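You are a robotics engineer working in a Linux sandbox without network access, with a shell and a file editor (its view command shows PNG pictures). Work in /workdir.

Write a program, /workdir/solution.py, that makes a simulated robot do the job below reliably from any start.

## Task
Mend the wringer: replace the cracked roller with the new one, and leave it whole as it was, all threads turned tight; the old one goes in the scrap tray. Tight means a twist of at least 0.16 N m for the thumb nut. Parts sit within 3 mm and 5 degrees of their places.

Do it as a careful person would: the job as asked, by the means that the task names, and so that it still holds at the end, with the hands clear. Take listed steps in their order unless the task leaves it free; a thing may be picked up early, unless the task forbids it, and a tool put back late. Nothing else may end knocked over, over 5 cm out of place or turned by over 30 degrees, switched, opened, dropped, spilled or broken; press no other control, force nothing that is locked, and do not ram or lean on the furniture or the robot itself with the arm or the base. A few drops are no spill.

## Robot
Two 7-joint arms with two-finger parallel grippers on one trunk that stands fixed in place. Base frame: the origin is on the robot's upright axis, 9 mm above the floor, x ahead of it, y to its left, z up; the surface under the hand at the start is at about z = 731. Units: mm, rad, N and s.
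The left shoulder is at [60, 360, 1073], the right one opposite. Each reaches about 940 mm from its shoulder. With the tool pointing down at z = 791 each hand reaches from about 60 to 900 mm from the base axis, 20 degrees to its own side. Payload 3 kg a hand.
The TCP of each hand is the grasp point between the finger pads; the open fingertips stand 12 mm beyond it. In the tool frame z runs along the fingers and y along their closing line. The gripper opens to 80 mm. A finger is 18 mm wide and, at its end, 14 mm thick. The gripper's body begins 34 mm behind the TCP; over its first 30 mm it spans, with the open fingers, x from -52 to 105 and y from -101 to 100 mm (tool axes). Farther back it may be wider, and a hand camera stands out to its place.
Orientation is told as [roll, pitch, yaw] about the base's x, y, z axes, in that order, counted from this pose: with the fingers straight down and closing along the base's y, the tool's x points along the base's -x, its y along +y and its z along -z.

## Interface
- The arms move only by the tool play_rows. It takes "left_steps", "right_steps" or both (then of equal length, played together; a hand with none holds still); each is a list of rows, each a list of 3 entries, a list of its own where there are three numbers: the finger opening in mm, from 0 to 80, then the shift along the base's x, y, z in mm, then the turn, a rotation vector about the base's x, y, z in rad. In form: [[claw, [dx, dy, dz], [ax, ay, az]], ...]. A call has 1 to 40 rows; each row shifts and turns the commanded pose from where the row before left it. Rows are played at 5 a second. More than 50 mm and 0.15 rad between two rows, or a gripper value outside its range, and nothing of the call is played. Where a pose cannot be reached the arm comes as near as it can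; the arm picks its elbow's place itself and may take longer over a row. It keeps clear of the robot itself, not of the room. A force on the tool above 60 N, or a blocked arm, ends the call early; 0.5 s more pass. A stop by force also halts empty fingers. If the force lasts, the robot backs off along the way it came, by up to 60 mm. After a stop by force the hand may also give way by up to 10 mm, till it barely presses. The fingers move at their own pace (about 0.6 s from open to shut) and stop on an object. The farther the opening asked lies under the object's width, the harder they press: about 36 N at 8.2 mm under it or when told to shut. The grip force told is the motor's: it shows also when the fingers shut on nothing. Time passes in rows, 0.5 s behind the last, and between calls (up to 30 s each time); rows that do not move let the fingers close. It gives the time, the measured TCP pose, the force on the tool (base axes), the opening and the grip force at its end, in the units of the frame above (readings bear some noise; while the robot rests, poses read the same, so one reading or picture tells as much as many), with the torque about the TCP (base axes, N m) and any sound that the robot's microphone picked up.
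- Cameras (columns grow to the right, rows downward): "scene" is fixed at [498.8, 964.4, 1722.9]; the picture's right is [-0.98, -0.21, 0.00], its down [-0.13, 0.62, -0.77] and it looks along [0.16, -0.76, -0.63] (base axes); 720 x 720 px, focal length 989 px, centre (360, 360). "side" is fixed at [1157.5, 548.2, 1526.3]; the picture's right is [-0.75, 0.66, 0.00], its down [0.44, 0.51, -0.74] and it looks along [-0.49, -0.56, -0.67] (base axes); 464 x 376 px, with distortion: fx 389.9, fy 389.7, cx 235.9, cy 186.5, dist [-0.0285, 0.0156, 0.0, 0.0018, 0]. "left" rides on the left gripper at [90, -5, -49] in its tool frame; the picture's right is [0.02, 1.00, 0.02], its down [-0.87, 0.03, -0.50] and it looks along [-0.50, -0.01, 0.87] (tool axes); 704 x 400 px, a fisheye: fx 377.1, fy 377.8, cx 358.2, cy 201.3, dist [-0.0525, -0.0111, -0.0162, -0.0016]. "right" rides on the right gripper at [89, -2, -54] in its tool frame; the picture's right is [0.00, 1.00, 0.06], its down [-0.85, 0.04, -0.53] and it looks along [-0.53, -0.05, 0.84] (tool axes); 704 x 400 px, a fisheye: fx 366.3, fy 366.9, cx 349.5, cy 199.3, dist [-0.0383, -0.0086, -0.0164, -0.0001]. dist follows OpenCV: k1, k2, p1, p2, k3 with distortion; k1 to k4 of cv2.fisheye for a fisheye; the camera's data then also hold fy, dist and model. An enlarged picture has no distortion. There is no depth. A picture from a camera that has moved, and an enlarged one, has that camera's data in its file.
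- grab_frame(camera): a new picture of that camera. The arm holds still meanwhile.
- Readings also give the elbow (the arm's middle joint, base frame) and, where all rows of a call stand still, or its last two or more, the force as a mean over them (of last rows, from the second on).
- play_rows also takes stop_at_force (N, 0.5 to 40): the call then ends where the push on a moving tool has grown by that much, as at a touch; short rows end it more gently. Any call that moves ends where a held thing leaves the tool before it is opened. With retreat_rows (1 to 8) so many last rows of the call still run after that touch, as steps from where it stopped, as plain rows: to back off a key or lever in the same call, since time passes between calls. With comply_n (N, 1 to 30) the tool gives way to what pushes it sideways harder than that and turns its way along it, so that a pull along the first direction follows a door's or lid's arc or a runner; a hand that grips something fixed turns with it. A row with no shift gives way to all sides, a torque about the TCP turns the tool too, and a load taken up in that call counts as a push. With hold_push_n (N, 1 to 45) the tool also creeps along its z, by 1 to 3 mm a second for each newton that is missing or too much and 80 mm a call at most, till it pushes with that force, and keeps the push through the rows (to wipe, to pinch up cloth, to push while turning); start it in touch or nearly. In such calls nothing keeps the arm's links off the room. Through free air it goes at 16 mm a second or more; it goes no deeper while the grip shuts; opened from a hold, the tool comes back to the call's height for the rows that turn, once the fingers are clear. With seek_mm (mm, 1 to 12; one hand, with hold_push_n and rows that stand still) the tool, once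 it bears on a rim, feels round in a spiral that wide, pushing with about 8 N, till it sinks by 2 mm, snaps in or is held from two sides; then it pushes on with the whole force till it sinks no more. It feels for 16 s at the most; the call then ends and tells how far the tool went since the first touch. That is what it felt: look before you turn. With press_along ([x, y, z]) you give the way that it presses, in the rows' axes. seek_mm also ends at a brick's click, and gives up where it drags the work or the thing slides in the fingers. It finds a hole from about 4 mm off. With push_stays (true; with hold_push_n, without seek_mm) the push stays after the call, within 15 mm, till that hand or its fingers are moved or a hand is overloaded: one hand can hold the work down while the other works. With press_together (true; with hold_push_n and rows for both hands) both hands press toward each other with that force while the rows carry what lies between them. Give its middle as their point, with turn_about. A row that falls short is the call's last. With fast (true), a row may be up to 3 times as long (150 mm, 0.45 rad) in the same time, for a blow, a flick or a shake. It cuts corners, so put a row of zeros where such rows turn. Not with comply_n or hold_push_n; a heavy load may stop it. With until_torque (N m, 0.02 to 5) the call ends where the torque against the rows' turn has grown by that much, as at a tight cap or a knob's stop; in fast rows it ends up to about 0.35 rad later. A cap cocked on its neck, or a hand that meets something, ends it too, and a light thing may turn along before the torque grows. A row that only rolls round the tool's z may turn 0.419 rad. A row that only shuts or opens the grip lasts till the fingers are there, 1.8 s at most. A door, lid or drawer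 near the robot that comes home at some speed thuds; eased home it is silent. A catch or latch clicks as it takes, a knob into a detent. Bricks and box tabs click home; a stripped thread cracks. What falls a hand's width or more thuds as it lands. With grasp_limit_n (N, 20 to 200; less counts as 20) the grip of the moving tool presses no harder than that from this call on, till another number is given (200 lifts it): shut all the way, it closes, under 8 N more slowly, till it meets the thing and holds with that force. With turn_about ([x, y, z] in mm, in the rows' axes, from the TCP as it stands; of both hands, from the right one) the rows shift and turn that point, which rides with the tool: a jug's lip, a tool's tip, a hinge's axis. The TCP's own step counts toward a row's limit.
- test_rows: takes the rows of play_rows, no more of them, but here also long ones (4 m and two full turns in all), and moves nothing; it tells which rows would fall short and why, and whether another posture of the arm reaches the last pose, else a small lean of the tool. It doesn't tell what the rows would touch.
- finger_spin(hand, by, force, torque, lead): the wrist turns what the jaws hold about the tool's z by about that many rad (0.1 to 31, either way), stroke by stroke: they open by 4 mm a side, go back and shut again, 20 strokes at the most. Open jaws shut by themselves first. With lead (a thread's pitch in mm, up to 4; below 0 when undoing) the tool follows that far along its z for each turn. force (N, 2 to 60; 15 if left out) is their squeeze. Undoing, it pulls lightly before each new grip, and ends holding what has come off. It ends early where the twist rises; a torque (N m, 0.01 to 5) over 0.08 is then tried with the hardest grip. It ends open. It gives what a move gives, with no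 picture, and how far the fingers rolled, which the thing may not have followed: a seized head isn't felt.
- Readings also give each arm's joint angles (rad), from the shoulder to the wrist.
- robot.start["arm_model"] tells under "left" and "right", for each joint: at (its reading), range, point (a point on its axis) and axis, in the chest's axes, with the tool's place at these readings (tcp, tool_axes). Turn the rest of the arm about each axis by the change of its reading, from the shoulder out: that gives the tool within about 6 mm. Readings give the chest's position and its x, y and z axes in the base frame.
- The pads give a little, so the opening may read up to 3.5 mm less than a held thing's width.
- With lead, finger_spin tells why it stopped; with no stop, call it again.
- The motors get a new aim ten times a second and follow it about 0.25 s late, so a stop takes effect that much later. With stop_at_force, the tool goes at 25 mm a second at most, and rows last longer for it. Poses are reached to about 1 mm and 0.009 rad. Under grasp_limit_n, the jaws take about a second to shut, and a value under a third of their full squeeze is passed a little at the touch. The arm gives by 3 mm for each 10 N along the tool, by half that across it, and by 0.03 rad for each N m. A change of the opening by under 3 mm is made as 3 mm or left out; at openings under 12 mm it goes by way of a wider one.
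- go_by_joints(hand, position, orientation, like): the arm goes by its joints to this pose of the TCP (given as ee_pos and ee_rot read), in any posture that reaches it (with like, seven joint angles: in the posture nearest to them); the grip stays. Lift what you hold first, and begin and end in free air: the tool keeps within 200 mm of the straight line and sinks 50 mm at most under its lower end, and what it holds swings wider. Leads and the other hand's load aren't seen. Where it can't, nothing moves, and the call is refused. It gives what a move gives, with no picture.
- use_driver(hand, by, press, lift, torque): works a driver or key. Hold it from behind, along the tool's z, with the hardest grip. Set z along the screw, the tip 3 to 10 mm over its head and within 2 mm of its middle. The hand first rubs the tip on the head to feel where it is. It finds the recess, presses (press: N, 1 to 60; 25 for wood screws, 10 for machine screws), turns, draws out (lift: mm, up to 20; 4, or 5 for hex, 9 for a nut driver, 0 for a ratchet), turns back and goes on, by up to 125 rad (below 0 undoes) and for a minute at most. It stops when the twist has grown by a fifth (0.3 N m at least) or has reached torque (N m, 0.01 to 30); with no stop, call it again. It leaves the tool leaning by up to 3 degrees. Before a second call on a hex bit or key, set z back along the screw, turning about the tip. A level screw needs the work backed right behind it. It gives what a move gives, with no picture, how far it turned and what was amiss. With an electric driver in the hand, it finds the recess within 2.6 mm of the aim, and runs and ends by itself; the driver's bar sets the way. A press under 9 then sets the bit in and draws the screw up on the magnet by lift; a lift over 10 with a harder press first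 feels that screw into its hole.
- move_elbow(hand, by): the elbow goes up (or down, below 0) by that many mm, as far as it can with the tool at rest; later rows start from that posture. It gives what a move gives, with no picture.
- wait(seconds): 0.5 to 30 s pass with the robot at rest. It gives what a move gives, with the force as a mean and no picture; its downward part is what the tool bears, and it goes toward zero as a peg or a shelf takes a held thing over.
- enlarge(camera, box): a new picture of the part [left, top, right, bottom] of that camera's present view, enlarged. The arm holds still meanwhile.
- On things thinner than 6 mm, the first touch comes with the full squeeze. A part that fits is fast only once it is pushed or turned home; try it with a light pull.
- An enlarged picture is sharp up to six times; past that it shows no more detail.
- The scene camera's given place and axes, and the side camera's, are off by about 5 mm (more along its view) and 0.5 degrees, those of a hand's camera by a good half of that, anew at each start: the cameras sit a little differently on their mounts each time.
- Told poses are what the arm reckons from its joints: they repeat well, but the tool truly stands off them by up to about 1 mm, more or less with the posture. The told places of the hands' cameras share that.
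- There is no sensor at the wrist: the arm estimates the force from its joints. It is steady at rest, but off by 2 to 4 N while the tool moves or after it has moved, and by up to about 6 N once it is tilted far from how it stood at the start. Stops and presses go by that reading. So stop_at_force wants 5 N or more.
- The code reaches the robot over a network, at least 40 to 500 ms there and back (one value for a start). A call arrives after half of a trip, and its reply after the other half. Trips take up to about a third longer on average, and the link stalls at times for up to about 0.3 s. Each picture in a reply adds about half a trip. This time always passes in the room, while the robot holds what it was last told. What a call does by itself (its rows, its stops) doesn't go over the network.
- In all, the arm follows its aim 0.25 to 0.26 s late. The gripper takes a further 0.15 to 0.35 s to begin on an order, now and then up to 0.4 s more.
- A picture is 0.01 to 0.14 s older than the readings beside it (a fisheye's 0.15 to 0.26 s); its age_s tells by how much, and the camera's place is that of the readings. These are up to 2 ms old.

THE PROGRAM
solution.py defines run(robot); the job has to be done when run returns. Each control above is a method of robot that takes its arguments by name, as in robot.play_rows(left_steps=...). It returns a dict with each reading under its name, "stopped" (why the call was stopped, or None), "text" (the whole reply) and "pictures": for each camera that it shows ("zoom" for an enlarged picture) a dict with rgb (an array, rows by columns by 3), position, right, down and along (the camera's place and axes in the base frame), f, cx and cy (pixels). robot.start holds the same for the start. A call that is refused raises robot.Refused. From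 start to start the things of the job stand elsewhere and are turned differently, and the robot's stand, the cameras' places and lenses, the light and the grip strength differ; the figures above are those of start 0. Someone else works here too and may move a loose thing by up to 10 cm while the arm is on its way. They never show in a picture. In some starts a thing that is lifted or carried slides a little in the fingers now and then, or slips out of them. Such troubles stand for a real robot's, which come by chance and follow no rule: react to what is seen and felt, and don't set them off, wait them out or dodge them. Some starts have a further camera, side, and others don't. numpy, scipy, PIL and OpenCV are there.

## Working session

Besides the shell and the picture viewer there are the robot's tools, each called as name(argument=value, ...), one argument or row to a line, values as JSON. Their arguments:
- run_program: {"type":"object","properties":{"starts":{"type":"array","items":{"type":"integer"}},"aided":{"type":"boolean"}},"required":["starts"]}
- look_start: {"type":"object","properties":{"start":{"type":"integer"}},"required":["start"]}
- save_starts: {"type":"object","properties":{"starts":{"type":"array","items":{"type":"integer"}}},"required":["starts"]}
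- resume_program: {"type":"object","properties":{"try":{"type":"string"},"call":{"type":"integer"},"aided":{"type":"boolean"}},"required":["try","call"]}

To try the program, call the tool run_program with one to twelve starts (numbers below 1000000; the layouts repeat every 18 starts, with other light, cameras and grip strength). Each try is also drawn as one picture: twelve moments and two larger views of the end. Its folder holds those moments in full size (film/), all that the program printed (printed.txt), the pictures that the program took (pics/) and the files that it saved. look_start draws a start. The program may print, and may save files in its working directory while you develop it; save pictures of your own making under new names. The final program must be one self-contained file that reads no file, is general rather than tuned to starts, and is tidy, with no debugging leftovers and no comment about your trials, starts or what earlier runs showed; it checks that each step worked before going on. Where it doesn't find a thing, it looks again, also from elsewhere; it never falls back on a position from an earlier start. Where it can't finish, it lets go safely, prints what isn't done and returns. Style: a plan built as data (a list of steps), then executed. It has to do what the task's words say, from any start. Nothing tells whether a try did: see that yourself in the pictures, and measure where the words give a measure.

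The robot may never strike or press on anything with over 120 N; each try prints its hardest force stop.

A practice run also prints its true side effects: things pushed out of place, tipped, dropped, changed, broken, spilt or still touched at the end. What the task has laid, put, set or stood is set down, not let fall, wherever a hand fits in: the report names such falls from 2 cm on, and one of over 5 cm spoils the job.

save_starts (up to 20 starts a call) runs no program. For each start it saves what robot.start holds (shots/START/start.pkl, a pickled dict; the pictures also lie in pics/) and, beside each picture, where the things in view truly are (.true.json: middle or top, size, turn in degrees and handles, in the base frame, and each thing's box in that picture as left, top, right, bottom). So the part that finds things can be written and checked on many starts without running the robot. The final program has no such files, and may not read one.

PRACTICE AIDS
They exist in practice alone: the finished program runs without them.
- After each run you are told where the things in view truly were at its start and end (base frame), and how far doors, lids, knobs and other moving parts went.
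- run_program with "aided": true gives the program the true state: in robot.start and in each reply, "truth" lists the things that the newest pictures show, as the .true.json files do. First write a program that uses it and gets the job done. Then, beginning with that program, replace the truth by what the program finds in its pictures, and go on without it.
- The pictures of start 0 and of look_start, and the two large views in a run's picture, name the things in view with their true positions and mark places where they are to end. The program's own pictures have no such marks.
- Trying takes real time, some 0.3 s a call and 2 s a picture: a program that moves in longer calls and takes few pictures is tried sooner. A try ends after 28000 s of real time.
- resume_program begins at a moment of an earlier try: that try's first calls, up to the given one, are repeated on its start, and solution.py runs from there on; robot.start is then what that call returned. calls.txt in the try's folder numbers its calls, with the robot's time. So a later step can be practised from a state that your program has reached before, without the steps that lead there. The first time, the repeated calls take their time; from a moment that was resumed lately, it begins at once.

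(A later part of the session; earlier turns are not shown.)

```bash
cd /workdir && sed -n 270,396p src/f_job.py
```

```text
    def take(self, part, pose):
        """Note how the freshly gripped part sits in the fingers."""
        self.arm.load_width = self.arm.width
        self.load, self.source = part, None
        self.held = self.seen = centred(inv(self.arm.pose) @ pose, part.shape.middle)
        part.seated, part.astray, part.handled, part.tried = False, False, True, []
        self.held_at_first = self.check_grip(fresh=True)

    def check_grip(self, fresh=False):
        """See how the load sits in the fingers: they centre it, but it can slide and swing between them."""
        arm, part = self.arm, self.load
        arm.pause()
        arm.check_load()
        expected = arm.pose @ self.seen
        view = arm.look(part.shape.bulk(expected, 4))
        if isinstance(part, Block):
            view.screens += self.wringer.posts
        x, y, z = (expected if part.end else arm.pose)[:3, :3].T
        if not fresh:
            ways = freedoms([x, y, z], [y], place(expected) - place(arm.pose))
            spans = [3 if part.end else 9, 1, 10, 0.25]
        elif part.end:
            ways, spans = freedoms([y, z], [z]), [2, 4, 0.012]
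        else:
            ways, spans = freedoms([x, y, z]), [5, 2, 5]
        pose, sure = fit(view, part.shape, expected, ways, spans)
        moved = gap(expected, pose)
        slid = moved[2] < 4 and (norm(moved[:3]) > 1.2 or norm(moved[3:]) > (0.02 if part.end else 0.05))
        if sure > SURE and (fresh or slid):
            self.seen = inv(arm.pose) @ pose
        self.held = centred(self.seen, part.shape.middle)
        return self.held

    def lift(self, by):
        """Lift the load by feel. One that is caught is lowered again and given up."""
        arm, start = self.arm, self.arm.aim
        if arm.feel(raised(start, by), force=20):
            arm.feel(start, force=30)
            arm.load_width = None
            raise Trouble(f"the {self.load.name} is caught")

    def let_go(self):
        arm, part = self.arm, self.load
        part.pose, self.load = arm.pose @ self.held, None
        arm.jaws(arm.width + 15)
        arm.move(raised(arm.aim, 45), pace=25)

    def choose_grasp(self, part, goal):
        """The best arm and grasp for a loose part, and whether they bring it to the goal without a new grip."""
        obstacles, options = self.obstacles(part), []
        for arm, (cost, grasp) in itertools.product(self.arms, part.grasps(part.pose)):
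            placing = self.easiest(arm, part, goal, grasp, self.wringer.bulk)[0] if part.pose[2, 2] > 0.5 else DETOUR
            cost += (self.easiest(arm, part, part.pose, grasp, obstacles)[0] + min(2 * placing, DETOUR + 1)
                     + 0.2 * (arm is not part.arm) + sum(a is arm and np.allclose(g, grasp) for a, g in part.failures))
            options.append((cost, arm, grasp, 2 * placing < DETOUR + 1))
        return cheapest(options)[1:]

    def fetch(self, part, goal):
        """Pick a loose part up so that it can go to the goal; if need be, first stand it up or pass it on."""
        for _ in range(8):
            if part.astray:
                self.find(part)
            if len(part.failures) > 1:
                self.make_room(part)
            arm, grasp, direct = self.choose_grasp(part, goal)
            _, pose = self.easiest(arm, part, part.pose, grasp, self.obstacles(part))
            turned = inv(part.pose) @ pose
            self.inspect(part, arm, pose @ grasp)
            if part.astray or (part.round and part.pose[2, 2] * pose[2, 2] < 0):
                continue
            part.failures.append((arm, grasp))
            if not self.can_go(part.pose @ turned @ grasp):
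                continue
            self.close_on(part, part.pose @ turned, grasp)
            part.failures.pop()
            self.source = arm.pose @ self.held
            self.lift(20)
            if direct:
                return
            if pose[2, 2] < -0.5:
                self.hand_over()
            part.astray = abs(pose[2, 2]) < 0.5
            self.put_down(self.free_place())
        raise Trouble(f"the {part.name} cannot be picked up")

    def make_room(self, part):
        """Move the nuts and blocks away that leave no room for the fingers beside the part."""
        near = distances(part.shape.bulk(part.pose))
        for other in self.loose_parts(part):
            if isinstance(other, (Nut, Block)) and near[cells(other.shape.bulk(other.pose))].min() < 25:
                part.failures = []
                self.remove(other, 0)

    def hand_over(self):
        """Turn a nut over: the hands face each other, and the free one takes it from the far side."""
        nut, giver = self.load, self.arm
        taker, = (arm for arm in self.arms if arm is not giver)
        level = self.wringer.top + 140
        giver.travel(shift(MEETING, 0, level) @ giver.inward, level)
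        middle = shift(*place(giver.pose @ self.check_grip())) @ taker.inward
        taker.opening = nut.width + 20
        taker.travel(middle @ shift(z=50), level)
        if taker.feel(middle @ nut.grasps(nut.seat)[0][1], force=12):
            raise Trouble("the hands met each other")
        taker.jaws(0, grasp_limit_n=FULL_GRIP)
        taken = abs(taker.width - nut.width) < 4
        self.arm, free = (taker, giver) if taken else (giver, taker)
        free.jaws(nut.width + 20)
        free.move(free.aim @ shift(z=130))
        self.use(self.arm)
        if not taken:
            raise Trouble(f"the {taker.name} hand did not get the {nut.name}")
        self.take(nut, middle)
        taker.move(shift(MEETING, 0, level))

    def room(self, obstacles):
        """At each cell of the floor plan: how far the bench is bare around it."""
        return distances(obstacles, self.vacant & (self.wringer.plan[..., 1] > -70))

    def free_place(self):
        """The nearest bare place on the bench where the load can rest, and hands have room to leave and fetch it."""
        arm, part, plan, bench = self.arm, self.load, self.wringer.plan, self.wringer.bench
        known = self.obstacles(part)
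        room = self.room(known)
        clutter = FLOOR_PLAN[::2, ::2][(~self.vacant & (np.abs(plan[..., :2]) < [800, 220]).all(-1))[::2, ::2]]
        obstacles = np.vstack([known, clutter + (bench + 10) * UP])
```

```bash
cd /workdir && cat src/d_arm.py src/e_things.py
```

```text
# ---------------------------------------------------------------- the arms
# A hand's axes: the fingers point along -z and close along y; the camera sits on the side of -x.

FINGERTIP = 12.3
NEAREST, REACH = 340.0, 695.0
SHOULDER_RANGE, WRIST_RANGE = 2.1, 2.6
UPRIGHT_POSTURE = [0.0, 0.0, 0.0, 2.0, 0.0, 1.15, 0.0]


def hand_blocks(opening):
    """Opposite corners of the fingers, the gripper's body, the camera and the wrist."""
    fingers = [([-9, y, -FINGERTIP], [9, y + 14, 34]) for y in (opening / 2, -opening / 2 - 14)]
    return [*fingers, ([-40, -101, 34], [40, 101, 120]), ([-107, -45, 48], [53, 45, 120]),
            ([-62, -62, 120], [62, 62, 300])]


def lowest(hand, opening):
    """The height of the hand's lowest corner."""
    return min(apply(hand, box(*np.transpose(block)))[:, 2].min() for block in hand_blocks(opening))


def centred(pose, middle):
    """A part's pose in the hand, as flat fingers hold it: with its middle between them, and square to them."""
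    across = pose[:3, np.abs(pose[1, :3]).argmax()]
    square = nudged(pose, np.r_[0, 0, 0, np.cross(across * np.sign(across[1]), Y)])
    return shift(y=-apply(square, middle)[1]) @ square


class Arm:
    def __init__(self, robot, name):
        self.robot, self.name = robot, name
        self.side = 1 if name == "left" else -1
        self.shoulder = np.add(robot.start["chest position"], [60, 360 * self.side, 0])
        self.home = shift(*self.shoulder) @ shift(NEAREST, 110 * self.side, 10)
        self.inward = turn(x=-self.side * np.pi / 2) @ turn(z=np.pi / 4)
        self.note(robot.start)
        self.aim = self.pose
        self.opening = 80.0
        self.load_width = None
        self.steady = True
        self.lens = robot.start["pictures"][name]
        self.mount = inv(self.pose) @ camera_pose(self.lens)
        self.correction, self.gauged = np.eye(4), False
        self.cast = None

    def note(self, reply):
        self.pose = from_angles([*reply[f"{self.name}_ee_pos"], *reply[f"{self.name}_ee_rot"]])
        self.width = reply[f"{self.name}_grip_width"]
        self.twist = reply[f"{self.name}_torque"][2]
        self.spin = np.abs(reply[f"{self.name}_joint angles"][0:3:2]).max()

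    def wrist(self, pose):
        """Where the forearm ends when the hand is in this pose."""
        top = apply(pose, 207 * UP)
        inward = np.cross(np.cross(pose[:3, 2], self.shoulder - top), pose[:3, 2])
        return top + 88 * inward / norm(inward)

    def stretch(self, pose):
        return norm(self.wrist(pose) - self.shoulder)

    def clearances(self, pose, opening, points):
        """How far each of the points is from the hand in this pose."""
        x, y, z = apply(inv(pose), points).T
        blocks = [np.max([x0 - x, x - x1, y0 - y, y - y1, z0 - z, z - z1], 0)
                  for (x0, y0, z0), (x1, y1, z1) in hand_blocks(opening)]
        return np.min([*blocks, norm(points - self.wrist(pose)) - 65], 0)

    def bearing(self, point):
        return np.arctan2(point[1] - self.shoulder[1], point[0] - self.shoulder[0])

    def middle_yaw(self, point):
        """The hand's yaw at this point when the last joint is in the middle of its range."""
        return self.bearing(point) - self.side * np.pi / 4

    def wound(self, pose):
        return abs(wrap(heading(pose) - self.middle_yaw(place(pose))))

    def strain(self, pose):
        """0 for an easy pose, about 1 at the end of the arm's range, and more beyond it."""
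        return max(0, self.stretch(pose) - REACH) / 15 + max(0, self.wound(pose) - WRIST_RANGE) / 0.2

    def effort(self, pose):
        """The cost of working in this pose; an arm whose camera is not gauged is a last resort."""
        return self.strain(pose) + self.stretch(pose) / 2000 + self.wound(pose) / 10 + 1.5 * (not self.gauged)

    def drawn_in(self, pose):
        """The pose, moved toward the shoulder as far as it is out of reach."""
        back = max(0, self.stretch(pose) - REACH - 5)
        return shift(*apply(turn(z=self.bearing(place(pose))), -back * X)) @ pose

    def angles(self, pose):
        roll, pitch, yaw = Rotation.from_matrix(pose[:3, :3]).as_euler("xyz")
        middle = self.middle_yaw(place(pose))
        return np.r_[place(pose), roll, pitch, middle + wrap(yaw - middle)]

    def path(self, targets, pace):
        poses, last = [], self.angles(self.aim)
        for end in map(self.angles, targets):
            count = int(max(norm(end[:3] - last[:3]) / pace, np.abs(end[3:] - last[3:]).sum() / 0.145)) + 1
            poses += [from_angles(values) for values in np.linspace(last, end, count + 1)[1:]]
            last = end
        return poses

    def rows(self, poses):
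        steps = map(gap, poses, poses[1:])
        return [[float(self.opening), step[:3].tolist(), step[3:].tolist()] for step in steps]

    def play(self, poses, **options):
        """Play one row for each pose. Tells whether all of them were played."""
        for first in range(0, len(poses), 40):
            batch = [self.aim, *poses[first:first + 40]]
            reply = self.robot.play_rows(**{f"{self.name}_steps": self.rows(batch)}, **options)
            self.aim = batch[-1]
            self.note(reply)
            self.steady = False
            if reply["stopped"]:
                self.aim = self.pose
                self.pause()
            self.check_load()
            if reply["stopped"]:
                return False
        return True

    def check_load(self):
        if self.load_width and self.width < self.load_width - 5:
            self.load_width = None
            raise Trouble("it slipped out of the fingers")

    def pause(self):
        if not self.steady:
            self.note(self.robot.wait(seconds=0.5))
            self.steady = True

    def move(self, *targets, pace=45.0):
        """Go through free air, and see to it that the hand arrives."""
        for _ in range(3):
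            if not self.play(self.path(targets, pace)):
                raise Trouble(f"the {self.name} hand was stopped on its way")
            if self.in_step():
                return
            targets = targets[-1:]
        if norm(place(self.pose) - place(targets[-1])) > 4:
            raise Trouble(f"the {self.name} hand cannot reach {place(targets[-1]).round()}")

    def in_step(self):
        """Whether the free hand stands where it was sent. If not, go on from where it stands."""
        miss = gap(self.aim, self.pose)
        if norm(miss[:3]) < 1.6 and norm(miss[3:]) < 0.016:
            return True
        self.pause()
        self.aim = self.pose
        return False

    def route(self, target, level):
        """Up to the level, across, and down to the target, in short steps at the end."""
        rise = max(level - target[2, 3], 0)
        stops = [at_height(self.aim, max(level, self.aim[2, 3])), raised(target, rise)]
        stops += [raised(target, z) for z in (48, 36, 24, 12) if z < rise]
        return [*map(self.drawn_in, stops), target]

    def travel(self, target, level):
        """Follow the route, and once more if the upper arm spins round on the way."""
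        for _ in range(2):
            if self.spin > SHOULDER_RANGE:
                self.unwind(level)
            self.move(*self.route(target, level))
            if self.spin <= SHOULDER_RANGE:
                return

    def unwind(self, level):
        """Turn the shoulder's joints back to the middle of their ranges, where the upper arm stands upright."""
        point = self.shoulder + [555, 0, 40]
        self.move(*self.route(shift(*point), level))
        with contextlib.suppress(self.robot.Refused):
            self.robot.move_elbow(hand=self.name, by=150)
        with contextlib.suppress(self.robot.Refused):
            self.note(self.robot.go_by_joints(hand=self.name, position=point.tolist(), orientation=[0, 0, 0],
                                              like=UPRIGHT_POSTURE))
        self.aim = self.pose

    def reaches(self, *targets):
        poses = [self.aim] + self.path(targets, 80)
        poses = [poses[int(n)] for n in np.linspace(0, len(poses) - 1, min(len(poses), 40))]
        reply = self.robot.test_rows(**{f"{self.name}_steps": self.rows(poses)})
        return "fall short" not in reply["text"]

    def feel(self, *targets, force=8.0, pace=5.0):
        """Move till something is touched. Tells whether something was."""
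        return not self.play(self.path(targets, pace), stop_at_force=force)

    def hover(self, target, height):
        """Go to that height over the target. Gives the aim that makes up for the arm's sideways lag there."""
        self.move(raised(target, height), pace=12)
        return nudged(target, gap(self.pose, self.aim) * [1, 1, 0, 1, 1, 1])

    def lower(self, target):
        """Come down till something bears the hand, gently near the target. Tells whether something does."""
        heights = [*np.arange(self.aim[2, 3] - target[2, 3] - 1, 4, -3), *np.arange(3, -5, -1.2), -7, -10, -13]
        return self.feel(*[raised(target, z) for z in heights], force=7)

    def jaws(self, opening, **options):
        self.opening = opening
        self.load_width = None
        self.play([self.aim] * 2, **options)
        self.steady = True

    def screens(self):
        """What the hand hides from its own camera: the two fingers and the gripper's body."""
        inner = self.width / 2
        fingers = [np.vstack([box([-10, 10], [s * (inner - 0.5), s * (inner + 15)], [-13.3, 8]),
                              box([-12, 12], [s * (inner + 8), s * (inner + 30)], [30, 45])]) for s in (-1, 1)]
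        return [apply(self.pose, corners) for corners in [*fingers, box([-33, 50], [-100, 0, 100], [33, 45])]]

    def glance(self):
        """The hand camera's whole picture."""
        self.pause()
        return View(self.robot.grab_frame(camera=self.name)["pictures"][self.name], self.correction, self.screens())

    def look(self, points):
        """A square of the hand camera's picture around the points, enlarged."""
        self.pause()
        size = np.array(self.lens["rgb"].shape[1::-1])
        pixels = np.clip(to_pixels(self.lens, apply(inv(self.pose @ self.mount @ self.correction), points)), 0, size)
        side = int(np.clip(np.ptp(pixels, axis=0).max(), 100, size.min()))
        left, top = np.clip((pixels.min(0) + pixels.max(0) - side) / 2, 0, size - side).astype(int).tolist()
        reply = self.robot.enlarge(camera=self.name, box=[left, top, left + side, top + side])
        return View(reply["pictures"]["zoom"], self.correction, self.screens(), self.cast)


# ---------------------------------------------------------------- the things

LEVEL = freedoms([X, Y], [UP])
QUARTERS = np.arange(4) * np.pi / 2


class Part:
    """A thing with a shape and a pose; one that belongs in the wringer also has a seat and an arm that serves it."""

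    round = False           # about its z
    end = 0.0               # how far from the middle its end is, if the hand that holds it cannot see that far
    entry = 0.0             # how far over its seat it enters its guides
    certain = 0.5           # the sureness of a fit that ends a search for it
    rests = (np.eye(4),)    # the ways in which it can lie on the bench, the proper one first

    def __init__(self, name, shape, scale, seat=None):
        self.name, self.shape, self.scale = name, shape.scaled(scale), scale
        self.end, self.entry = self.end * scale, self.entry * scale
        self.seat = self.pose = seat
        self.seated = seat is not None
        self.handled = False    # it has been out of its seat
        self.astray = False     # it may not lie as its pose says
        self.width = self.shape.high[1] - self.shape.low[1]
        self.foot = -self.shape.low[2]
        self.arm = self.grasp = None
        self.failures = []      # arms and grasps that did not get it
        self.tried = []         # points of the doubtful places where it has been sought

    def girth(self, grasp):
        """Its width between the fingers."""
        return np.ptp(self.shape.corners @ grasp[:3, 1])

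    def symmetries(self):
        """Turns that leave the part as it is."""
        return [np.eye(4)]

    def lookalikes(self):
        """The turns among which a picture has to decide when the part is found lying about."""
        return [np.eye(4)]

    def patch(self):
        """The level, length and width of the patch of colour that it makes on the bench."""
        length, width, height = np.ptp(self.shape.solids[0], axis=0)
        return height / 2, length, width

    def resting(self, point, turned, z):
        """The pose in which the part, so turned, rests on the level z with its middle over the point."""
        pose = shift(*point) @ turned @ shift(*-self.shape.middle)
        return raised(pose, z - apply(pose, self.shape.corners)[:, 2].min())


class Nut(Part):
    round = True
    entry = 7.0
    rests = (np.eye(4), turn(x=np.pi))

    def __init__(self, *args):
        super().__init__(*args)
        self.tight = shift(*place(self.seat))
        self.turns = self.thread = 0.0      # turns from tight: now, and where it comes off

    def undone(self, turns):
        return raised(self.tight, np.clip(turns, 0, THREAD_TURNS) * THREAD_PITCH * self.scale)

    def symmetries(self):
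        return [turn(z=yaw) for yaw in np.arange(16) * np.pi / 8]

    def grasps(self, pose):
        """Poses of the hand on the part, each with a cost; leaning the hand gains reach."""
        if pose[2, 2] < 0:
            return [(2 * lean, turn(x=np.pi) @ shift(z=10 + 7 * lean) @ turn(y=-lean)) for lean in (0, 0.35)]
        return [(2 * lean, shift(z=NUT_TOP * self.scale + 2.5 + 5 * lean) @ turn(y=-lean)) for lean in (0, 0.35)]


class Block(Part):
    entry = 23.0
    rests = (np.eye(4), turn(y=np.pi / 2), turn(x=np.pi / 2))

    def lookalikes(self):
        return [turn(z=yaw) @ rest for rest in self.rests for yaw in QUARTERS]

    def patch(self):
        return self.scale * np.array([18, 44, 32])

    def grasps(self, pose):
        if pose[2, 2] > 0.5:
            return [(lean, turn(z=yaw) @ shift(z=8 * self.scale + up) @ turn(y=-lean))
                    for yaw in QUARTERS[::2] for lean, up in ((0, 1), (0.15, 3.5), (0.35, 2))]
        # A toppled block is gripped aslant, to stand it up; or from above, to lay it where that can be done.
        aslant = [(0, shift(-4.5, 0, 2.3) @ turn(y=-0.7)), (0.2, shift(4.5, 0, 1.5) @ turn(y=1.05))]
        above = [(cost, shift(4.5, 0, z * self.scale) @ turn(y=np.pi / 2) @ turn(z=yaw) @ turn(y=lean))
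                 for yaw, z in zip(QUARTERS, (0, -16, 0, -16)) for cost, lean in ((1.5, 0), (1.8, -0.45), (1.8, 0.5))]
        return [(cost, turn(z=yaw) @ grasp) for yaw in QUARTERS for cost, grasp in aslant + above
                if (pose @ turn(z=yaw) @ grasp)[2, 2] > 0.5]


class Bar(Part):
    end = 170.0
    entry = 28.0

    def grasps(self, pose):
        return [(lean + along / 150, turn(z=yaw) @ shift(-along, 0, 7.5 * self.scale + 0.5) @ turn(y=-lean))
                for yaw in QUARTERS[::2] for lean in (0, 0.08, 0.15) for along in (0, 20, 40)]


class Roller(Part):
    end = 100.0
    entry = 33.0
    certain = 0.36

    def lookalikes(self):
        return [turn(y=0.16 * steps) for steps in (0, -1, 1, -2, 2, -3, 3, -4, 4)]

    def symmetries(self):
        return [turn(z=yaw) @ turn(x=roll) for yaw in QUARTERS[::2] for roll in np.linspace(-0.65, 0.65, 11)]

    def grasps(self, pose):
        return [(cost + abs(along) / 40, shift(along, 0, 3) @ turn(y=lean))
                for cost, lean in ((0, 0.08), (0.7, -0.18), (0.8, 0.3)) for along in (0, -18, 18, -36, 36)]


class Wringer:
    def __init__(self, pose, scale):
        self.pose, self.scale = pose, scale
        self.bench = pose[2, 3]
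        self.top = self.bench + STUD_TOP * scale
        self.posts = [self.points([solid + s * STUD_X * X]) for s in (-1, 1)
                      for solid in (drum(4.8, POST_TOP, STUD_TOP, 0), drum(10.4, 100, POST_TOP, 0))]
        side = np.vstack([cloud([112, -42 + 0.18 * z, z], [128, 42 - 0.18 * z, z]) for z in range(10, 155, 12)]
                         + [tube(10.4, 10, POST_TOP) + STUD_X * X, tube(4, POST_TOP, STUD_TOP) + STUD_X * X])
        lower_roller = apply(shift(z=ROLLER_Z - 40) @ turn(y=np.pi / 2), tube(20, -100, 100))
        # A hand comes from above, so the room under the crank and under the bar's end is of no use to it.
        ends = cloud([-235, -13, 20], [-160, 13, 138]), cloud([160, -16, 20], [170, 16, POST_TOP])
        self.bulk = self.points([side, side * [-1, 1, 1], cloud([-182, -54, 9], [182, 54, 9]), lower_roller, *ends])
        self.plan = apply(inv(pose), FLOOR_PLAN)
        self.surroundings = (np.abs(self.plan[..., :2] - [0, 45]) < [700, 195]).all(-1)

    def ground(self, point):
        """The height of what a thing lies on at this point: the wringer's base or the bench."""
        on_base = (np.abs(apply(inv(self.pose), point)[:2]) / self.scale < [BASE_LENGTH / 2, BASE_WIDTH / 2]).all()
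        return self.bench + on_base * BASE_HEIGHT * self.scale

    def points(self, groups):
        return apply(self.pose, np.vstack(groups) * self.scale)

    def at(self, x, z):
        return self.pose @ shift(x * self.scale, 0, z * self.scale)

    def parts(self):
        k = self.scale
        parts = [Bar("bar", bar_shape(), k, self.at(0, BAR_Z)), Part("tray", tray_shape(), k),
                 Roller("old roller", roller_shape(is_light_wood), k, self.at(0, ROLLER_Z)),
                 Roller("new roller", roller_shape(is_white), k, self.at(0, ROLLER_Z))]
        for hand, s in zip(HANDS, (1, -1)):
            parts += [Nut(f"{hand} nut", nut_shape(), k, self.at(s * STUD_X, NUT_Z)),
                      Block(f"{hand} block", block_shape(), k, self.at(s * BLOCK_X, BLOCK_Z))]
        return {part.name: part for part in parts}


def gauge(sights, touches, rough):
    """The wringer and the errors of the hand cameras, from sights of its two nuts and a touch on each.

    A sight is (nut, hand, the camera's told pose, the nut's place in the camera's axes at the rough scale);
    a touch is (nut, the height of its top). Nuts and hands are counted left, right.
    """
    def unpack(values):
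        nuts = values[:6].reshape(2, 3)
        return nuts, norm(nuts[0] - nuts[1]) / (2 * STUD_X), [nudged(np.eye(4), e) for e in values[6:].reshape(2, 6)]

    def misses(values):
        nuts, scale, errors = unpack(values)
        out = [values[6:] / np.tile([2.5, 2.5, 6, 0.004, 0.004, 0.004], 2)]
        for nut, hand, told, seen in sights:
            expected, ray = apply(inv(told @ errors[hand]), nuts[nut]), seen / norm(seen)
            out += [np.cross(expected, ray) / 0.3, [(expected @ ray - norm(seen) * scale / rough.scale) / 1.0]]
        return np.concatenate(out + [[(nuts[nut, 2] + NUT_TOP * scale - top) / 0.15] for nut, top in touches])

    start = np.r_[place(rough.at(STUD_X, NUT_Z)), place(rough.at(-STUD_X, NUT_Z)), np.zeros(12)]
    best = least_squares(misses, start, x_scale="jac")
    nuts, scale, errors = unpack(best.x)
    along = nuts[0] - nuts[1]
    if np.abs(best.fun).max() > 8 or abs(along[2]) > 3 or not 0.8 < scale < 1.15:
        raise Trouble("the measures of the nuts do not agree")
    pose = shift(*nuts.mean(0)) @ shift(z=-NUT_Z * scale) @ turn(z=np.arctan2(along[1], along[0]))
    return Wringer(pose, scale), errors
```

```bash
cd /workdir && python build.py dev && cat src/z_dev.py
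```

```text
1725 lines


# ================= development only
import pickle as _pk, time as _tm, sys as _sys, traceback as _tb
np.set_printoptions(precision=2, suppress=True, linewidth=200)
_log = open("dev.txt", "w"); _n = [0]; _S = {}
def _L(*a):
    _print(*a, file=_log, flush=True)
_print = print
def print(*a):
    _L("PRINT", *a)
    if _sys.exc_info()[1] and not isinstance(_sys.exc_info()[1], Trouble): _L("BUG", _tb.format_exc())
    if not str(a[0]).isupper(): _print(" ".join(map(str, a))[:90])
_fit = fit
def fit(view, shape, pose, ways, spans):
    t = _tm.process_time(); p, q = _fit(view, shape, pose, ways, spans); _n[0] += 1
    name = next((k for k, v in _S["job"].parts.items() if v.shape is shape), "?"); who = _sys._getframe(1).f_code.co_name.replace("<genexpr>", "fit_lying")
    g = gap(np.eye(4), inv(pose) @ p); tr = ""
    key = {"nut": "thumb nut", "block": "bearing block", "bar": "pressure bar", "old roller": "cracked roller", "new roller": "new roller"}.get(name.replace("left ", "").replace("right ", ""))
    c = apply(p, (shape.low + shape.high) / 2); T = [t_ for t_ in _S.get("truth") or [] if t_["name"] == key]
    if T:
        b = min(T, key=lambda t_: norm(np.array(t_["centre"]) - c)); tr = f"err {c - b['centre']} tilt {b.get('tilt')} yaw {b.get('yaw')}/{np.degrees(heading(p)):.0f}"
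    _L(f"FIT {_n[0]} {who} {name} q={q:.2f} d={g[:3]} {np.degrees(g[3:])} at {place(p)} {tr} {_tm.process_time() - t:.1f}s")
    lens = dict(view.lens); lens["rgb"] = cv2.imencode(".jpg", lens["rgb"], [cv2.IMWRITE_JPEG_QUALITY, 96])[1]
    _pk.dump(dict(lens=lens, corr=inv(view.told) @ view.pose, screens=view.screens, cast=view.cast, name=name, who=who, scale=_S["job"].wringer.scale, pose=pose, ways=ways, spans=spans, p=p, q=q, truth=T, hand=_S["job"].arm.pose), open(f"fit{_n[0]:03d}.pkl", "wb"))
    return p, q
class _R:
    def __init__(s, r): s.r = r; s.start = r.start; s.Refused = r.Refused; s.n = 0
    def __getattr__(s, name):
        def call(**k):
            r = getattr(s.r, name)(**k); s.n += 1
            if name in ("enlarge", "grab_frame"): _S["truth"] = r.get("truth")
            if "time" in r: _S["t"] = r["time"]
            if name in ("go_by_joints", "move_elbow"): _L("UNTWIST", name, k["hand"], r[k["hand"] + "_joint angles"], r["stopped"])
            if name == "play_rows":
                h = "left" if "left_steps" in k else "right"
                extra = [l for l in r["text"].split("\n") if not l.startswith(("left_", "right_", "chest", "time", "right joints", "left joints"))]
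                _L(f" c{s.n} t{r['time']} {h[0]} {len(k[h + '_steps'])} {_sys._getframe(2).f_code.co_name}", r[h + "_ee_pos"], r[h + "_ee_rot"], "F", r[h + "_contact_force"], "Tz", r[h + "_torque"][2], "w", r[h + "_grip_width"], r[h + "_finger_force"], "J", np.round(r[h + "_joint angles"], 1), *[e[:170] for e in extra])
            return r
        return call
def _wrap(name, after):
    f = getattr(Job, name)
    def g(self, *a, **k):
        r = f(self, *a, **k); _L(name.upper(), *after(self, r, *a)); return r
    setattr(Job, name, g)
_wrap("slide_in", lambda s, r, t, e: (s.load.name, gap(t, s.arm.pose).round(3)))
_wrap("choose_grasp", lambda s, r, p, g: (p.name, r[0].name, gap(np.eye(4), r[1]), r[2]))
_wrap("free_place", lambda s, r: (s.load.name, gap(np.eye(4), r)))
_wrap("set_down", lambda s, r, *a: (s.load.name, "%.1f" % r))
_Job_init = Job.__init__
def _init(self, robot): _S["job"] = self; _Job_init(self, robot)
Job.__init__ = _init
def _state(job):
    arms = [{k: getattr(a, k) for k in ("aim", "opening", "correction", "gauged", "cast", "mount")} | {"lens": {**a.lens, "rgb": a.lens["rgb"].shape}} for a in job.arms]
    parts = {n: {k: (v.name if k == "arm" and v else v) for k, v in vars(p).items() if k not in ("shape", "failures", "tried")} for n, p in job.parts.items()}
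    return dict(W=job.wringer.pose, k=job.wringer.scale, vacant=job.vacant, arms=arms, parts=parts, arm=job.arm.name, call=job.robot.n)
def _restore(robot, blob):
    import base64, zlib
    s = _pk.loads(zlib.decompress(base64.b64decode(blob)))
    robot.start = dict(robot.wait(seconds=0.5)); robot.start["pictures"] = {h: {**a["lens"], "rgb": np.zeros(a["lens"]["rgb"], np.uint8)} for h, a in zip(HANDS, s["arms"])}
    job = Job(robot); job.wringer = Wringer(s["W"], s["k"]); job.parts = job.wringer.parts(); job.vacant = s["vacant"]; job.arm = job.arms[HANDS.index(s["arm"])]
    for a, d in zip(job.arms, s["arms"]): vars(a).update({k: v for k, v in d.items() if k != "lens"})
    for n, d in s["parts"].items():
        vars(job.parts[n]).update(d); job.parts[n].arm = d["arm"] and job.arms[HANDS.index(d["arm"])]
    return job
def _go_on(job, first):
    for step in PLAN[list(map(title, PLAN)).index(first):]:
        if not carry_out(job, step): return carry_out(job, PLAN[-1])
_carry = carry_out
def carry_out(job, step):
    if job.wringer: _pk.dump(_state(job), open(f"state_{title(step).replace(' ', '_')}.pkl", "wb"))
    _L("STEP", title(step), "call", job.robot.n, "t", _S.get("t")); ok = _carry(job, step)
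    if step[0] is Job.find_wringer and ok:
        _L("W", place(job.wringer.pose), np.degrees(heading(job.wringer.pose)), "k %.4f" % job.wringer.scale, *[gap(np.eye(4), a.correction) * [1, 1, 1, 57, 57, 57] for a in job.arms])
        for p in job.parts.values():
            if p.arm: _L("  ", p.name, p.arm.name, p.arm.angles(p.seat @ p.grasp), "%.0f" % p.arm.stretch(p.seat @ p.grasp))
    if step[0] is Job.survey_bench and ok: cv2.imwrite("vacant.png", job.vacant.astype(np.uint8) * 255)
    return ok and title(step) != _STOP
_run = run
def run(robot):
    try: _run(_R(robot))
    except Exception: _L(_tb.format_exc()); _print(_tb.format_exc()[-600:])
    _L("END", _S.get("t"))
```

run_program(
  starts=[113,114,115,116,117,118,119,120,121,122,123,124],
)

```text
start 113: the program ran to its end; ended at 837 s after 402 calls; force stops 0; side effects: none; picture: runs/025_start113/film.png
truly, at the start (base frame, mm): new roller middle [675.0, 173.0, 758.0], turned -108.0 degrees; bearing block middle [770.0, 44.0, 870.0], turned -90.0 degrees; bearing block middle [770.0, -181.0, 870.0], turned -90.0 degrees; pressure bar middle [770.0, -69.0, 900.0], turned -90.0 degrees; thumb nut middle [770.0, 74.0, 913.0], turned -90.0 degrees; thumb nut middle [770.0, -211.0, 913.0], turned -90.0 degrees; cracked roller middle [770.0, -69.0, 842.0], turned -90.0 degrees; scrap tray top [631.0, -365.0, 738.0], turned -104.0 degrees; roller cradle middle [666.0, 144.0, 740.0], turned -108.0 degrees; scrap tray middle [631.0, -365.0, 748.0], turned -104.0 degrees
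truly, at the end (base frame, mm): new roller middle [771.0, -69.0, 842.0], turned -90.0 degrees; bearing block middle [770.0, 44.0, 870.0], turned -90.0 degrees; bearing block middle [770.0, -181.0, 870.0], turned -90.0 degrees; pressure bar middle [771.0, -69.0, 899.0], turned -90.0 degrees; thumb nut middle [770.0, 74.0, 913.0], turned 162.0 degrees; thumb nut middle [770.0, -211.0, 913.0], turned 154.0 degrees; cracked roller middle [617.0, -363.0, 757.0], turned -104.0 degrees; scrap tray top [632.0, -365.0, 738.0], turned -104.0 degrees; scrap tray middle [632.0, -365.0, 748.0], turned -104.0 degrees
truly, parts that move: wringer crank turns from 0 (shut) to 360 (open) degrees: -0 at the start, -0 to -0 on the way, -0 at the end
The wringer is mended.

start 114: the program ran to its end; ended at 1260 s after 705 calls; force stops 0; side effects: none; picture: runs/025_start114/film.png
truly, at the start (base frame, mm): new roller middle [620.0, 297.0, 765.0], turned -100.0 degrees; bearing block middle [784.0, 83.0, 876.0], turned -95.0 degrees; bearing block middle [765.0, -138.0, 876.0], turned -95.0 degrees; pressure bar middle [774.0, -28.0, 905.0], turned -95.0 degrees; thumb nut middle [786.0, 113.0, 918.0], turned -95.0 degrees; thumb nut middle [762.0, -168.0, 918.0], turned -95.0 degrees; cracked roller middle [774.0, -28.0, 848.0], turned -95.0 degrees; scrap tray top [582.0, -293.0, 744.0], turned -98.0 degrees; scrap tray middle [582.0, -293.0, 755.0], turned -98.0 degrees; wringer crank middle [773.0, -45.0, 814.0], turned to -0.0 degrees (shut 0.0, open 360.0); roller cradle middle [620.0, 297.0, 747.0], turned -100.0 degrees
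truly, at the end (base frame, mm): new roller middle [774.0, -27.0, 848.0], turned -95.0 degrees; bearing block middle [784.0, 84.0, 875.0], turned -95.0 degrees; bearing block middle [764.0, -139.0, 875.0], turned -95.0 degrees; pressure bar middle [774.0, -28.0, 904.0], turned -95.0 degrees; thumb nut middle [786.0, 113.0, 918.0], turned -60.0 degrees; thumb nut middle [762.0, -168.0, 918.0], turned -108.0 degrees; cracked roller middle [584.0, -295.0, 763.0], turned -98.0 degrees; scrap tray top [583.0, -293.0, 745.0], turned -98.0 degrees; scrap tray middle [583.0, -293.0, 755.0], turned -98.0 degrees; roller cradle middle [619.0, 297.0, 747.0], turned -100.0 degrees
truly, parts that move: wringer crank turns from 0 (shut) to 360 (open) degrees: -0 at the start, -0 to -0 on the way, -0 at the end
tighten left nut: the left nut does not get tight
tighten left nut: the left nut does not get tight
tighten right nut: the right nut does not get tight
tighten right nut: the right nut does not get tight
The wringer is mended.

start 115: the program ran to its end; ended at 3196 s after 530 calls; force stops 0; side effects: none; picture: runs/025_start115/film.png
truly, at the start (base frame, mm): new roller middle [635.0, 213.0, 757.0], turned -118.0 degrees; bearing block middle [767.0, 132.0, 876.0], turned -86.0 degrees; bearing block middle [783.0, -105.0, 876.0], turned -86.0 degrees; pressure bar middle [775.0, 13.0, 907.0], turned -86.0 degrees; thumb nut middle [765.0, 163.0, 921.0], turned -86.0 degrees; thumb nut middle [785.0, -137.0, 921.0], turned -86.0 degrees; cracked roller middle [775.0, 13.0, 846.0], turned -86.0 degrees; scrap tray top [650.0, -269.0, 736.0], turned -99.0 degrees; scrap tray middle [650.0, -269.0, 747.0], turned -99.0 degrees
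truly, at the end (base frame, mm): new roller middle [635.0, 213.0, 757.0], turned -118.0 degrees; bearing block middle [635.0, 46.0, 756.0], turned -86.0 degrees; bearing block middle [784.0, -285.0, 756.0], turned -86.0 degrees; pressure bar middle [634.0, 395.0, 739.0], turned -109.0 degrees; thumb nut middle [775.0, 296.0, 738.0], turned 93.0 degrees; thumb nut middle [654.0, -46.0, 738.0], turned 11.0 degrees; cracked roller middle [1046.0, -336.0, 752.0], turned -104.0 degrees; scrap tray top [650.0, -269.0, 736.0], turned -99.0 degrees
truly, parts that move: wringer crank turns from 0 (shut) to 360 (open) degrees: -0 at the start, -0 to -0 on the way, -0 at the end
scrap old roller: it slipped out of the fingers
scrap old roller: the fingers did not close on the old roller
scrap old roller: the fingers did not close on the old roller
scrap old roller: the fingers did not close on the old roller
scrap old roller: the fingers did not close on the old roller
scrap old roller: the fingers did not close on the old roller
Not done: scrap old roller, install new roller, install left block, install right block, i

start 116: the program ran to its end; ended at 643 s after 331 calls; force stops 0; side effects: wringer block0 on the floor; picture: runs/025_start116/film.png
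truly, at the start (base frame, mm): new roller middle [664.0, 201.0, 760.0], turned -93.0 degrees; bearing block middle [793.0, -30.0, 877.0], turned -96.0 degrees; bearing block middle [767.0, -264.0, 877.0], turned -96.0 degrees; pressure bar middle [780.0, -147.0, 908.0], turned -96.0 degrees; thumb nut middle [797.0, 1.0, 922.0], turned -96.0 degrees; thumb nut middle [764.0, -295.0, 922.0], turned -96.0 degrees; cracked roller middle [780.0, -147.0, 848.0], turned -96.0 degrees; scrap tray top [617.0, -420.0, 738.0], turned -100.0 degrees
truly, at the end (base frame, mm): new roller middle [664.0, 201.0, 760.0], turned -93.0 degrees; bearing block middle [373.0, -193.0, 8.0], turned 177.0 degrees; bearing block middle [635.0, -135.0, 758.0], turned -96.0 degrees; pressure bar middle [736.0, -564.0, 742.0], turned -107.0 degrees; thumb nut middle [666.0, -64.0, 741.0], turned -167.0 degrees; thumb nut middle [655.0, -206.0, 741.0], turned 111.0 degrees; cracked roller middle [779.0, -147.0, 848.0], turned -96.0 degrees; scrap tray top [617.0, -420.0, 738.0], turned -100.0 degrees; scrap tray middle [617.0, -420.0, 749.0], turned -100.0 degrees
truly, parts that move: wringer crank turns from 0 (shut) to 360 (open) degrees: -0 at the start, -0 to -0 on the way, -0 at the end
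remove left block: it slipped out of the fingers
remove left block: there is no room on the bench for the left block
remove left block: there is no room on the bench for the left block
remove left block: there is no room on the bench for the left block
remove left block: there is no room on the bench for the left block
remove left block: there is no room on the bench for the left block
stand clear: there is no room on the bench for the left block
stand clear: there is no room on the bench for the left block
stand clear: there is no room on the bench for the left block
stand clear: it slipped out of the fingers
Not done: remove left block, scrap old roller, install new roller, install left block, ins

start 117: the program ran to its end; ended at 925 s after 448 calls; force stops 0; side effects: none; picture: runs/025_start117/film.png
truly, at the start (base frame, mm): new roller middle [724.0, 217.0, 750.0], turned -84.0 degrees; bearing block middle [770.0, -43.0, 874.0], turned -97.0 degrees; bearing block middle [742.0, -277.0, 874.0], turned -97.0 degrees; pressure bar middle [756.0, -160.0, 905.0], turned -97.0 degrees; thumb nut middle [774.0, -12.0, 920.0], turned -97.0 degrees; thumb nut middle [738.0, -309.0, 920.0], turned -97.0 degrees; cracked roller middle [756.0, -160.0, 845.0], turned -97.0 degrees; scrap tray top [595.0, -419.0, 735.0], turned -79.0 degrees; scrap tray middle [595.0, -419.0, 746.0], turned -79.0 degrees
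truly, at the end (base frame, mm): new roller middle [757.0, -159.0, 845.0], turned -97.0 degrees; bearing block middle [770.0, -42.0, 874.0], turned -97.0 degrees; bearing block middle [742.0, -278.0, 874.0], turned -97.0 degrees; pressure bar middle [756.0, -160.0, 905.0], turned -97.0 degrees; thumb nut middle [774.0, -12.0, 920.0], turned -112.0 degrees; thumb nut middle [738.0, -309.0, 920.0], turned -169.0 degrees; cracked roller middle [597.0, -420.0, 755.0], turned -78.0 degrees; scrap tray top [596.0, -419.0, 735.0], turned -79.0 degrees; scrap tray middle [596.0, -419.0, 746.0], turned -79.0 degrees
truly, parts that move: wringer crank turns from 0 (shut) to 360 (open) degrees: -0 at the start, -0 to -0 on the way, -0 at the end
The wringer is mended.

start 118: the program ran to its end; ended at 976 s after 412 calls; force stops 0; side effects: none; picture: runs/025_start118/film.png
truly, at the start (base frame, mm): new roller middle [680.0, 314.0, 753.0], turned -88.0 degrees; bearing block middle [763.0, 165.0, 871.0], turned -83.0 degrees; bearing block middle [790.0, -60.0, 871.0], turned -83.0 degrees; pressure bar middle [776.0, 52.0, 901.0], turned -83.0 degrees; thumb nut middle [760.0, 195.0, 915.0], turned -83.0 degrees; thumb nut middle [793.0, -90.0, 915.0], turned -83.0 degrees; cracked roller middle [776.0, 52.0, 843.0], turned -83.0 degrees; scrap tray top [656.0, -242.0, 738.0], turned -88.0 degrees; roller cradle middle [585.0, 286.0, 740.0], turned -89.0 degrees; scrap tray middle [656.0, -242.0, 748.0], turned -88.0 degrees; wringer crank middle [778.0, 35.0, 808.0], turned to -0.0 degrees (shut 0.0, open 360.0)
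truly, at the end (base frame, mm): new roller middle [777.0, 53.0, 843.0], turned -83.0 degrees; bearing block middle [762.0, 165.0, 871.0], turned -83.0 degrees; bearing block middle [790.0, -61.0, 871.0], turned -83.0 degrees; pressure bar middle [777.0, 53.0, 901.0], turned -83.0 degrees; thumb nut middle [760.0, 195.0, 915.0], turned -64.0 degrees; thumb nut middle [793.0, -90.0, 915.0], turned -49.0 degrees; cracked roller middle [658.0, -246.0, 757.0], turned -89.0 degrees; scrap tray top [656.0, -242.0, 738.0], turned -88.0 degrees; roller cradle middle [585.0, 286.0, 740.0], turned -89.0 degrees
truly, parts that move: wringer crank turns from 0 (shut) to 360 (open) degrees: -0 at the start, -0 to -0 on the way, -0 at the end
The wringer is mended.

start 119: the program ran to its end; ended at 1099 s after 505 calls; force stops 0; side effects: none; picture: runs/025_start119/film.png
truly, at the start (base frame, mm): new roller middle [708.0, 208.0, 755.0], turned -107.0 degrees; bearing block middle [775.0, 2.0, 870.0], turned -94.0 degrees; bearing block middle [760.0, -222.0, 870.0], turned -94.0 degrees; pressure bar middle [768.0, -110.0, 899.0], turned -94.0 degrees; thumb nut middle [777.0, 32.0, 913.0], turned -94.0 degrees; thumb nut middle [758.0, -252.0, 913.0], turned -94.0 degrees; cracked roller middle [768.0, -110.0, 842.0], turned -94.0 degrees; scrap tray top [615.0, -373.0, 737.0], turned -105.0 degrees; wringer crank middle [766.0, -127.0, 807.0], turned to -0.0 degrees (shut 0.0, open 360.0); roller cradle middle [751.0, 256.0, 739.0], turned -66.0 degrees; scrap tray middle [615.0, -373.0, 747.0], turned -105.0 degrees
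truly, at the end (base frame, mm): new roller middle [768.0, -110.0, 841.0], turned -94.0 degrees; bearing block middle [774.0, 2.0, 869.0], turned -94.0 degrees; bearing block middle [761.0, -223.0, 869.0], turned -94.0 degrees; pressure bar middle [768.0, -110.0, 899.0], turned -94.0 degrees; thumb nut middle [777.0, 32.0, 913.0], turned 167.0 degrees; thumb nut middle [758.0, -252.0, 913.0], turned -92.0 degrees; cracked roller middle [621.0, -376.0, 756.0], turned -104.0 degrees; scrap tray top [615.0, -373.0, 737.0], turned -105.0 degrees; scrap tray middle [615.0, -373.0, 747.0], turned -105.0 degrees
truly, parts that move: wringer crank turns from 0 (shut) to 360 (open) degrees: -0 at the start, -0 to -0 on the way, -0 at the end
The wringer is mended.

start 120: the program ran to its end; ended at 839 s after 421 calls; force stops 0; side effects: none; picture: runs/025_start120/film.png
truly, at the start (base frame, mm): new roller middle [734.0, 388.0, 761.0], turned -109.0 degrees; bearing block middle [777.0, 130.0, 876.0], turned -84.0 degrees; bearing block middle [802.0, -96.0, 876.0], turned -84.0 degrees; pressure bar middle [789.0, 17.0, 906.0], turned -84.0 degrees; thumb nut middle [773.0, 160.0, 920.0], turned -84.0 degrees; thumb nut middle [805.0, -126.0, 920.0], turned -84.0 degrees; cracked roller middle [789.0, 17.0, 848.0], turned -84.0 degrees; scrap tray top [677.0, -268.0, 742.0], turned -91.0 degrees; scrap tray middle [677.0, -268.0, 753.0], turned -91.0 degrees
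truly, at the end (base frame, mm): new roller middle [790.0, 17.0, 848.0], turned -84.0 degrees; bearing block middle [776.0, 130.0, 876.0], turned -84.0 degrees; bearing block middle [801.0, -97.0, 876.0], turned -84.0 degrees; pressure bar middle [790.0, 16.0, 906.0], turned -84.0 degrees; thumb nut middle [773.0, 160.0, 920.0], turned -50.0 degrees; thumb nut middle [805.0, -126.0, 920.0], turned 7.0 degrees; cracked roller middle [678.0, -273.0, 761.0], turned -91.0 degrees; scrap tray top [677.0, -268.0, 742.0], turned -91.0 degrees
truly, parts that move: wringer crank turns from 0 (shut) to 360 (open) degrees: -0 at the start, -0 to -0 on the way, -0 at the end
The wringer is mended.

start 121: the program ran to its end; ended at 852 s after 407 calls; force stops 0; side effects: none; picture: runs/025_start121/film.png
truly, at the start (base frame, mm): new roller middle [304.0, 559.0, 768.0], turned -54.0 degrees; bearing block middle [563.0, 557.0, 878.0], turned -49.0 degrees; bearing block middle [708.0, 389.0, 878.0], turned -49.0 degrees; pressure bar middle [635.0, 473.0, 907.0], turned -49.0 degrees; thumb nut middle [544.0, 580.0, 921.0], turned -49.0 degrees; thumb nut middle [727.0, 366.0, 921.0], turned -49.0 degrees; cracked roller middle [635.0, 473.0, 850.0], turned -49.0 degrees; scrap tray top [707.0, 176.0, 747.0], turned -49.0 degrees; roller cradle middle [304.0, 559.0, 750.0], turned -54.0 degrees; wringer crank middle [646.0, 460.0, 817.0], turned to -0.0 degrees (shut 0.0, open 360.0)
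truly, at the end (base frame, mm): new roller middle [634.0, 473.0, 850.0], turned -49.0 degrees; bearing block middle [563.0, 558.0, 878.0], turned -49.0 degrees; bearing block middle [707.0, 389.0, 878.0], turned -50.0 degrees; pressure bar middle [636.0, 474.0, 907.0], turned -49.0 degrees; thumb nut middle [544.0, 580.0, 921.0], turned -111.0 degrees; thumb nut middle [727.0, 366.0, 921.0], turned -167.0 degrees; cracked roller middle [708.0, 183.0, 766.0], turned -49.0 degrees; scrap tray top [708.0, 176.0, 747.0], turned -49.0 degrees; roller cradle middle [304.0, 559.0, 750.0], turned -54.0 degrees; wringer crank middle [646.0, 460.0, 817.0], turned to -0.0 degrees (shut 0.0, open 360.0)
truly, parts that move: wringer crank turns from 0 (shut) to 360 (open) degrees: -0 at the start, -0 to -0 on the way, -0 at the end
The wringer is mended.

start 122: the program ran to its end; ended at 975 s after 420 calls; force stops 0; side effects: none; picture: runs/025_start122/film.png
truly, at the start (base frame, mm): new roller middle [684.0, 335.0, 772.0], turned -99.0 degrees; bearing block middle [783.0, 100.0, 889.0], turned -88.0 degrees; bearing block middle [793.0, -136.0, 889.0], turned -88.0 degrees; pressure bar middle [788.0, -18.0, 920.0], turned -88.0 degrees; thumb nut middle [782.0, 132.0, 934.0], turned -88.0 degrees; thumb nut middle [794.0, -167.0, 934.0], turned -88.0 degrees; cracked roller middle [788.0, -18.0, 860.0], turned -88.0 degrees; scrap tray top [655.0, -295.0, 750.0], turned -85.0 degrees; wringer crank middle [789.0, -36.0, 824.0], turned to -0.0 degrees (shut 0.0, open 360.0); roller cradle middle [685.0, 335.0, 753.0], turned -99.0 degrees; scrap tray middle [655.0, -295.0, 761.0], turned -85.0 degrees
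truly, at the end (base frame, mm): new roller middle [788.0, -18.0, 860.0], turned -88.0 degrees; bearing block middle [784.0, 100.0, 889.0], turned -88.0 degrees; bearing block middle [793.0, -136.0, 889.0], turned -88.0 degrees; pressure bar middle [788.0, -18.0, 920.0], turned -88.0 degrees; thumb nut middle [782.0, 132.0, 934.0], turned -88.0 degrees; thumb nut middle [794.0, -167.0, 934.0], turned -75.0 degrees; cracked roller middle [656.0, -295.0, 770.0], turned -85.0 degrees; scrap tray top [655.0, -294.0, 750.0], turned -85.0 degrees
truly, parts that move: wringer crank turns from 0 (shut) to 360 (open) degrees: -0 at the start, -0 to -0 on the way, -0 at the end
The wringer is mended.

start 123: the program ran to its end; ended at 999 s after 511 calls; force stops 0; side effects: none; picture: runs/025_start123/film.png
truly, at the start (base frame, mm): new roller middle [680.0, 98.0, 774.0], turned -90.0 degrees; bearing block middle [779.0, -16.0, 888.0], turned -94.0 degrees; bearing block middle [761.0, -244.0, 888.0], turned -94.0 degrees; pressure bar middle [770.0, -130.0, 918.0], turned -94.0 degrees; thumb nut middle [781.0, 14.0, 932.0], turned -94.0 degrees; thumb nut middle [759.0, -274.0, 932.0], turned -94.0 degrees; cracked roller middle [770.0, -130.0, 859.0], turned -94.0 degrees; scrap tray top [615.0, -396.0, 753.0], turned -86.0 degrees; scrap tray middle [615.0, -396.0, 764.0], turned -86.0 degrees; wringer crank middle [769.0, -147.0, 825.0], turned to -0.0 degrees (shut 0.0, open 360.0)
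truly, at the end (base frame, mm): new roller middle [771.0, -130.0, 859.0], turned -94.0 degrees; bearing block middle [779.0, -17.0, 888.0], turned -94.0 degrees; bearing block middle [761.0, -244.0, 888.0], turned -94.0 degrees; pressure bar middle [771.0, -130.0, 917.0], turned -94.0 degrees; thumb nut middle [781.0, 14.0, 932.0], turned -131.0 degrees; thumb nut middle [759.0, -274.0, 932.0], turned 149.0 degrees; cracked roller middle [618.0, -399.0, 772.0], turned -85.0 degrees; scrap tray top [615.0, -396.0, 753.0], turned -86.0 degrees; scrap tray middle [615.0, -396.0, 764.0], turned -86.0 degrees
truly, parts that move: wringer crank turns from 0 (shut) to 360 (open) degrees: -0 at the start, -0 to -0 on the way, -0 at the end
scrap old roller: the old roller is caught
The wringer is mended.

start 124: the program ran to its end; ended at 945 s after 436 calls; force stops 0; side effects: none; picture: runs/025_start124/film.png
truly, at the start (base frame, mm): new roller middle [733.0, 378.0, 762.0], turned -116.0 degrees; bearing block middle [775.0, 125.0, 879.0], turned -84.0 degrees; bearing block middle [797.0, -97.0, 879.0], turned -84.0 degrees; pressure bar middle [786.0, 14.0, 909.0], turned -84.0 degrees; thumb nut middle [773.0, 154.0, 922.0], turned -84.0 degrees; thumb nut middle [800.0, -127.0, 922.0], turned -84.0 degrees; cracked roller middle [786.0, 14.0, 852.0], turned -84.0 degrees; scrap tray top [671.0, -270.0, 748.0], turned -94.0 degrees; roller cradle middle [801.0, 372.0, 750.0], turned -119.0 degrees; scrap tray middle [671.0, -270.0, 758.0], turned -94.0 degrees
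truly, at the end (base frame, mm): new roller middle [787.0, 15.0, 851.0], turned -84.0 degrees; bearing block middle [775.0, 125.0, 879.0], turned -84.0 degrees; bearing block middle [797.0, -97.0, 879.0], turned -84.0 degrees; pressure bar middle [786.0, 14.0, 908.0], turned -85.0 degrees; thumb nut middle [773.0, 154.0, 922.0], turned -143.0 degrees; thumb nut middle [800.0, -127.0, 922.0], turned -130.0 degrees; cracked roller middle [671.0, -271.0, 767.0], turned -94.0 degrees; scrap tray top [671.0, -270.0, 748.0], turned -94.0 degrees
truly, parts that move: wringer crank turns from 0 (shut) to 360 (open) degrees: -0 at the start, -0 to -0 on the way, -0 at the end
The wringer is mended.
```

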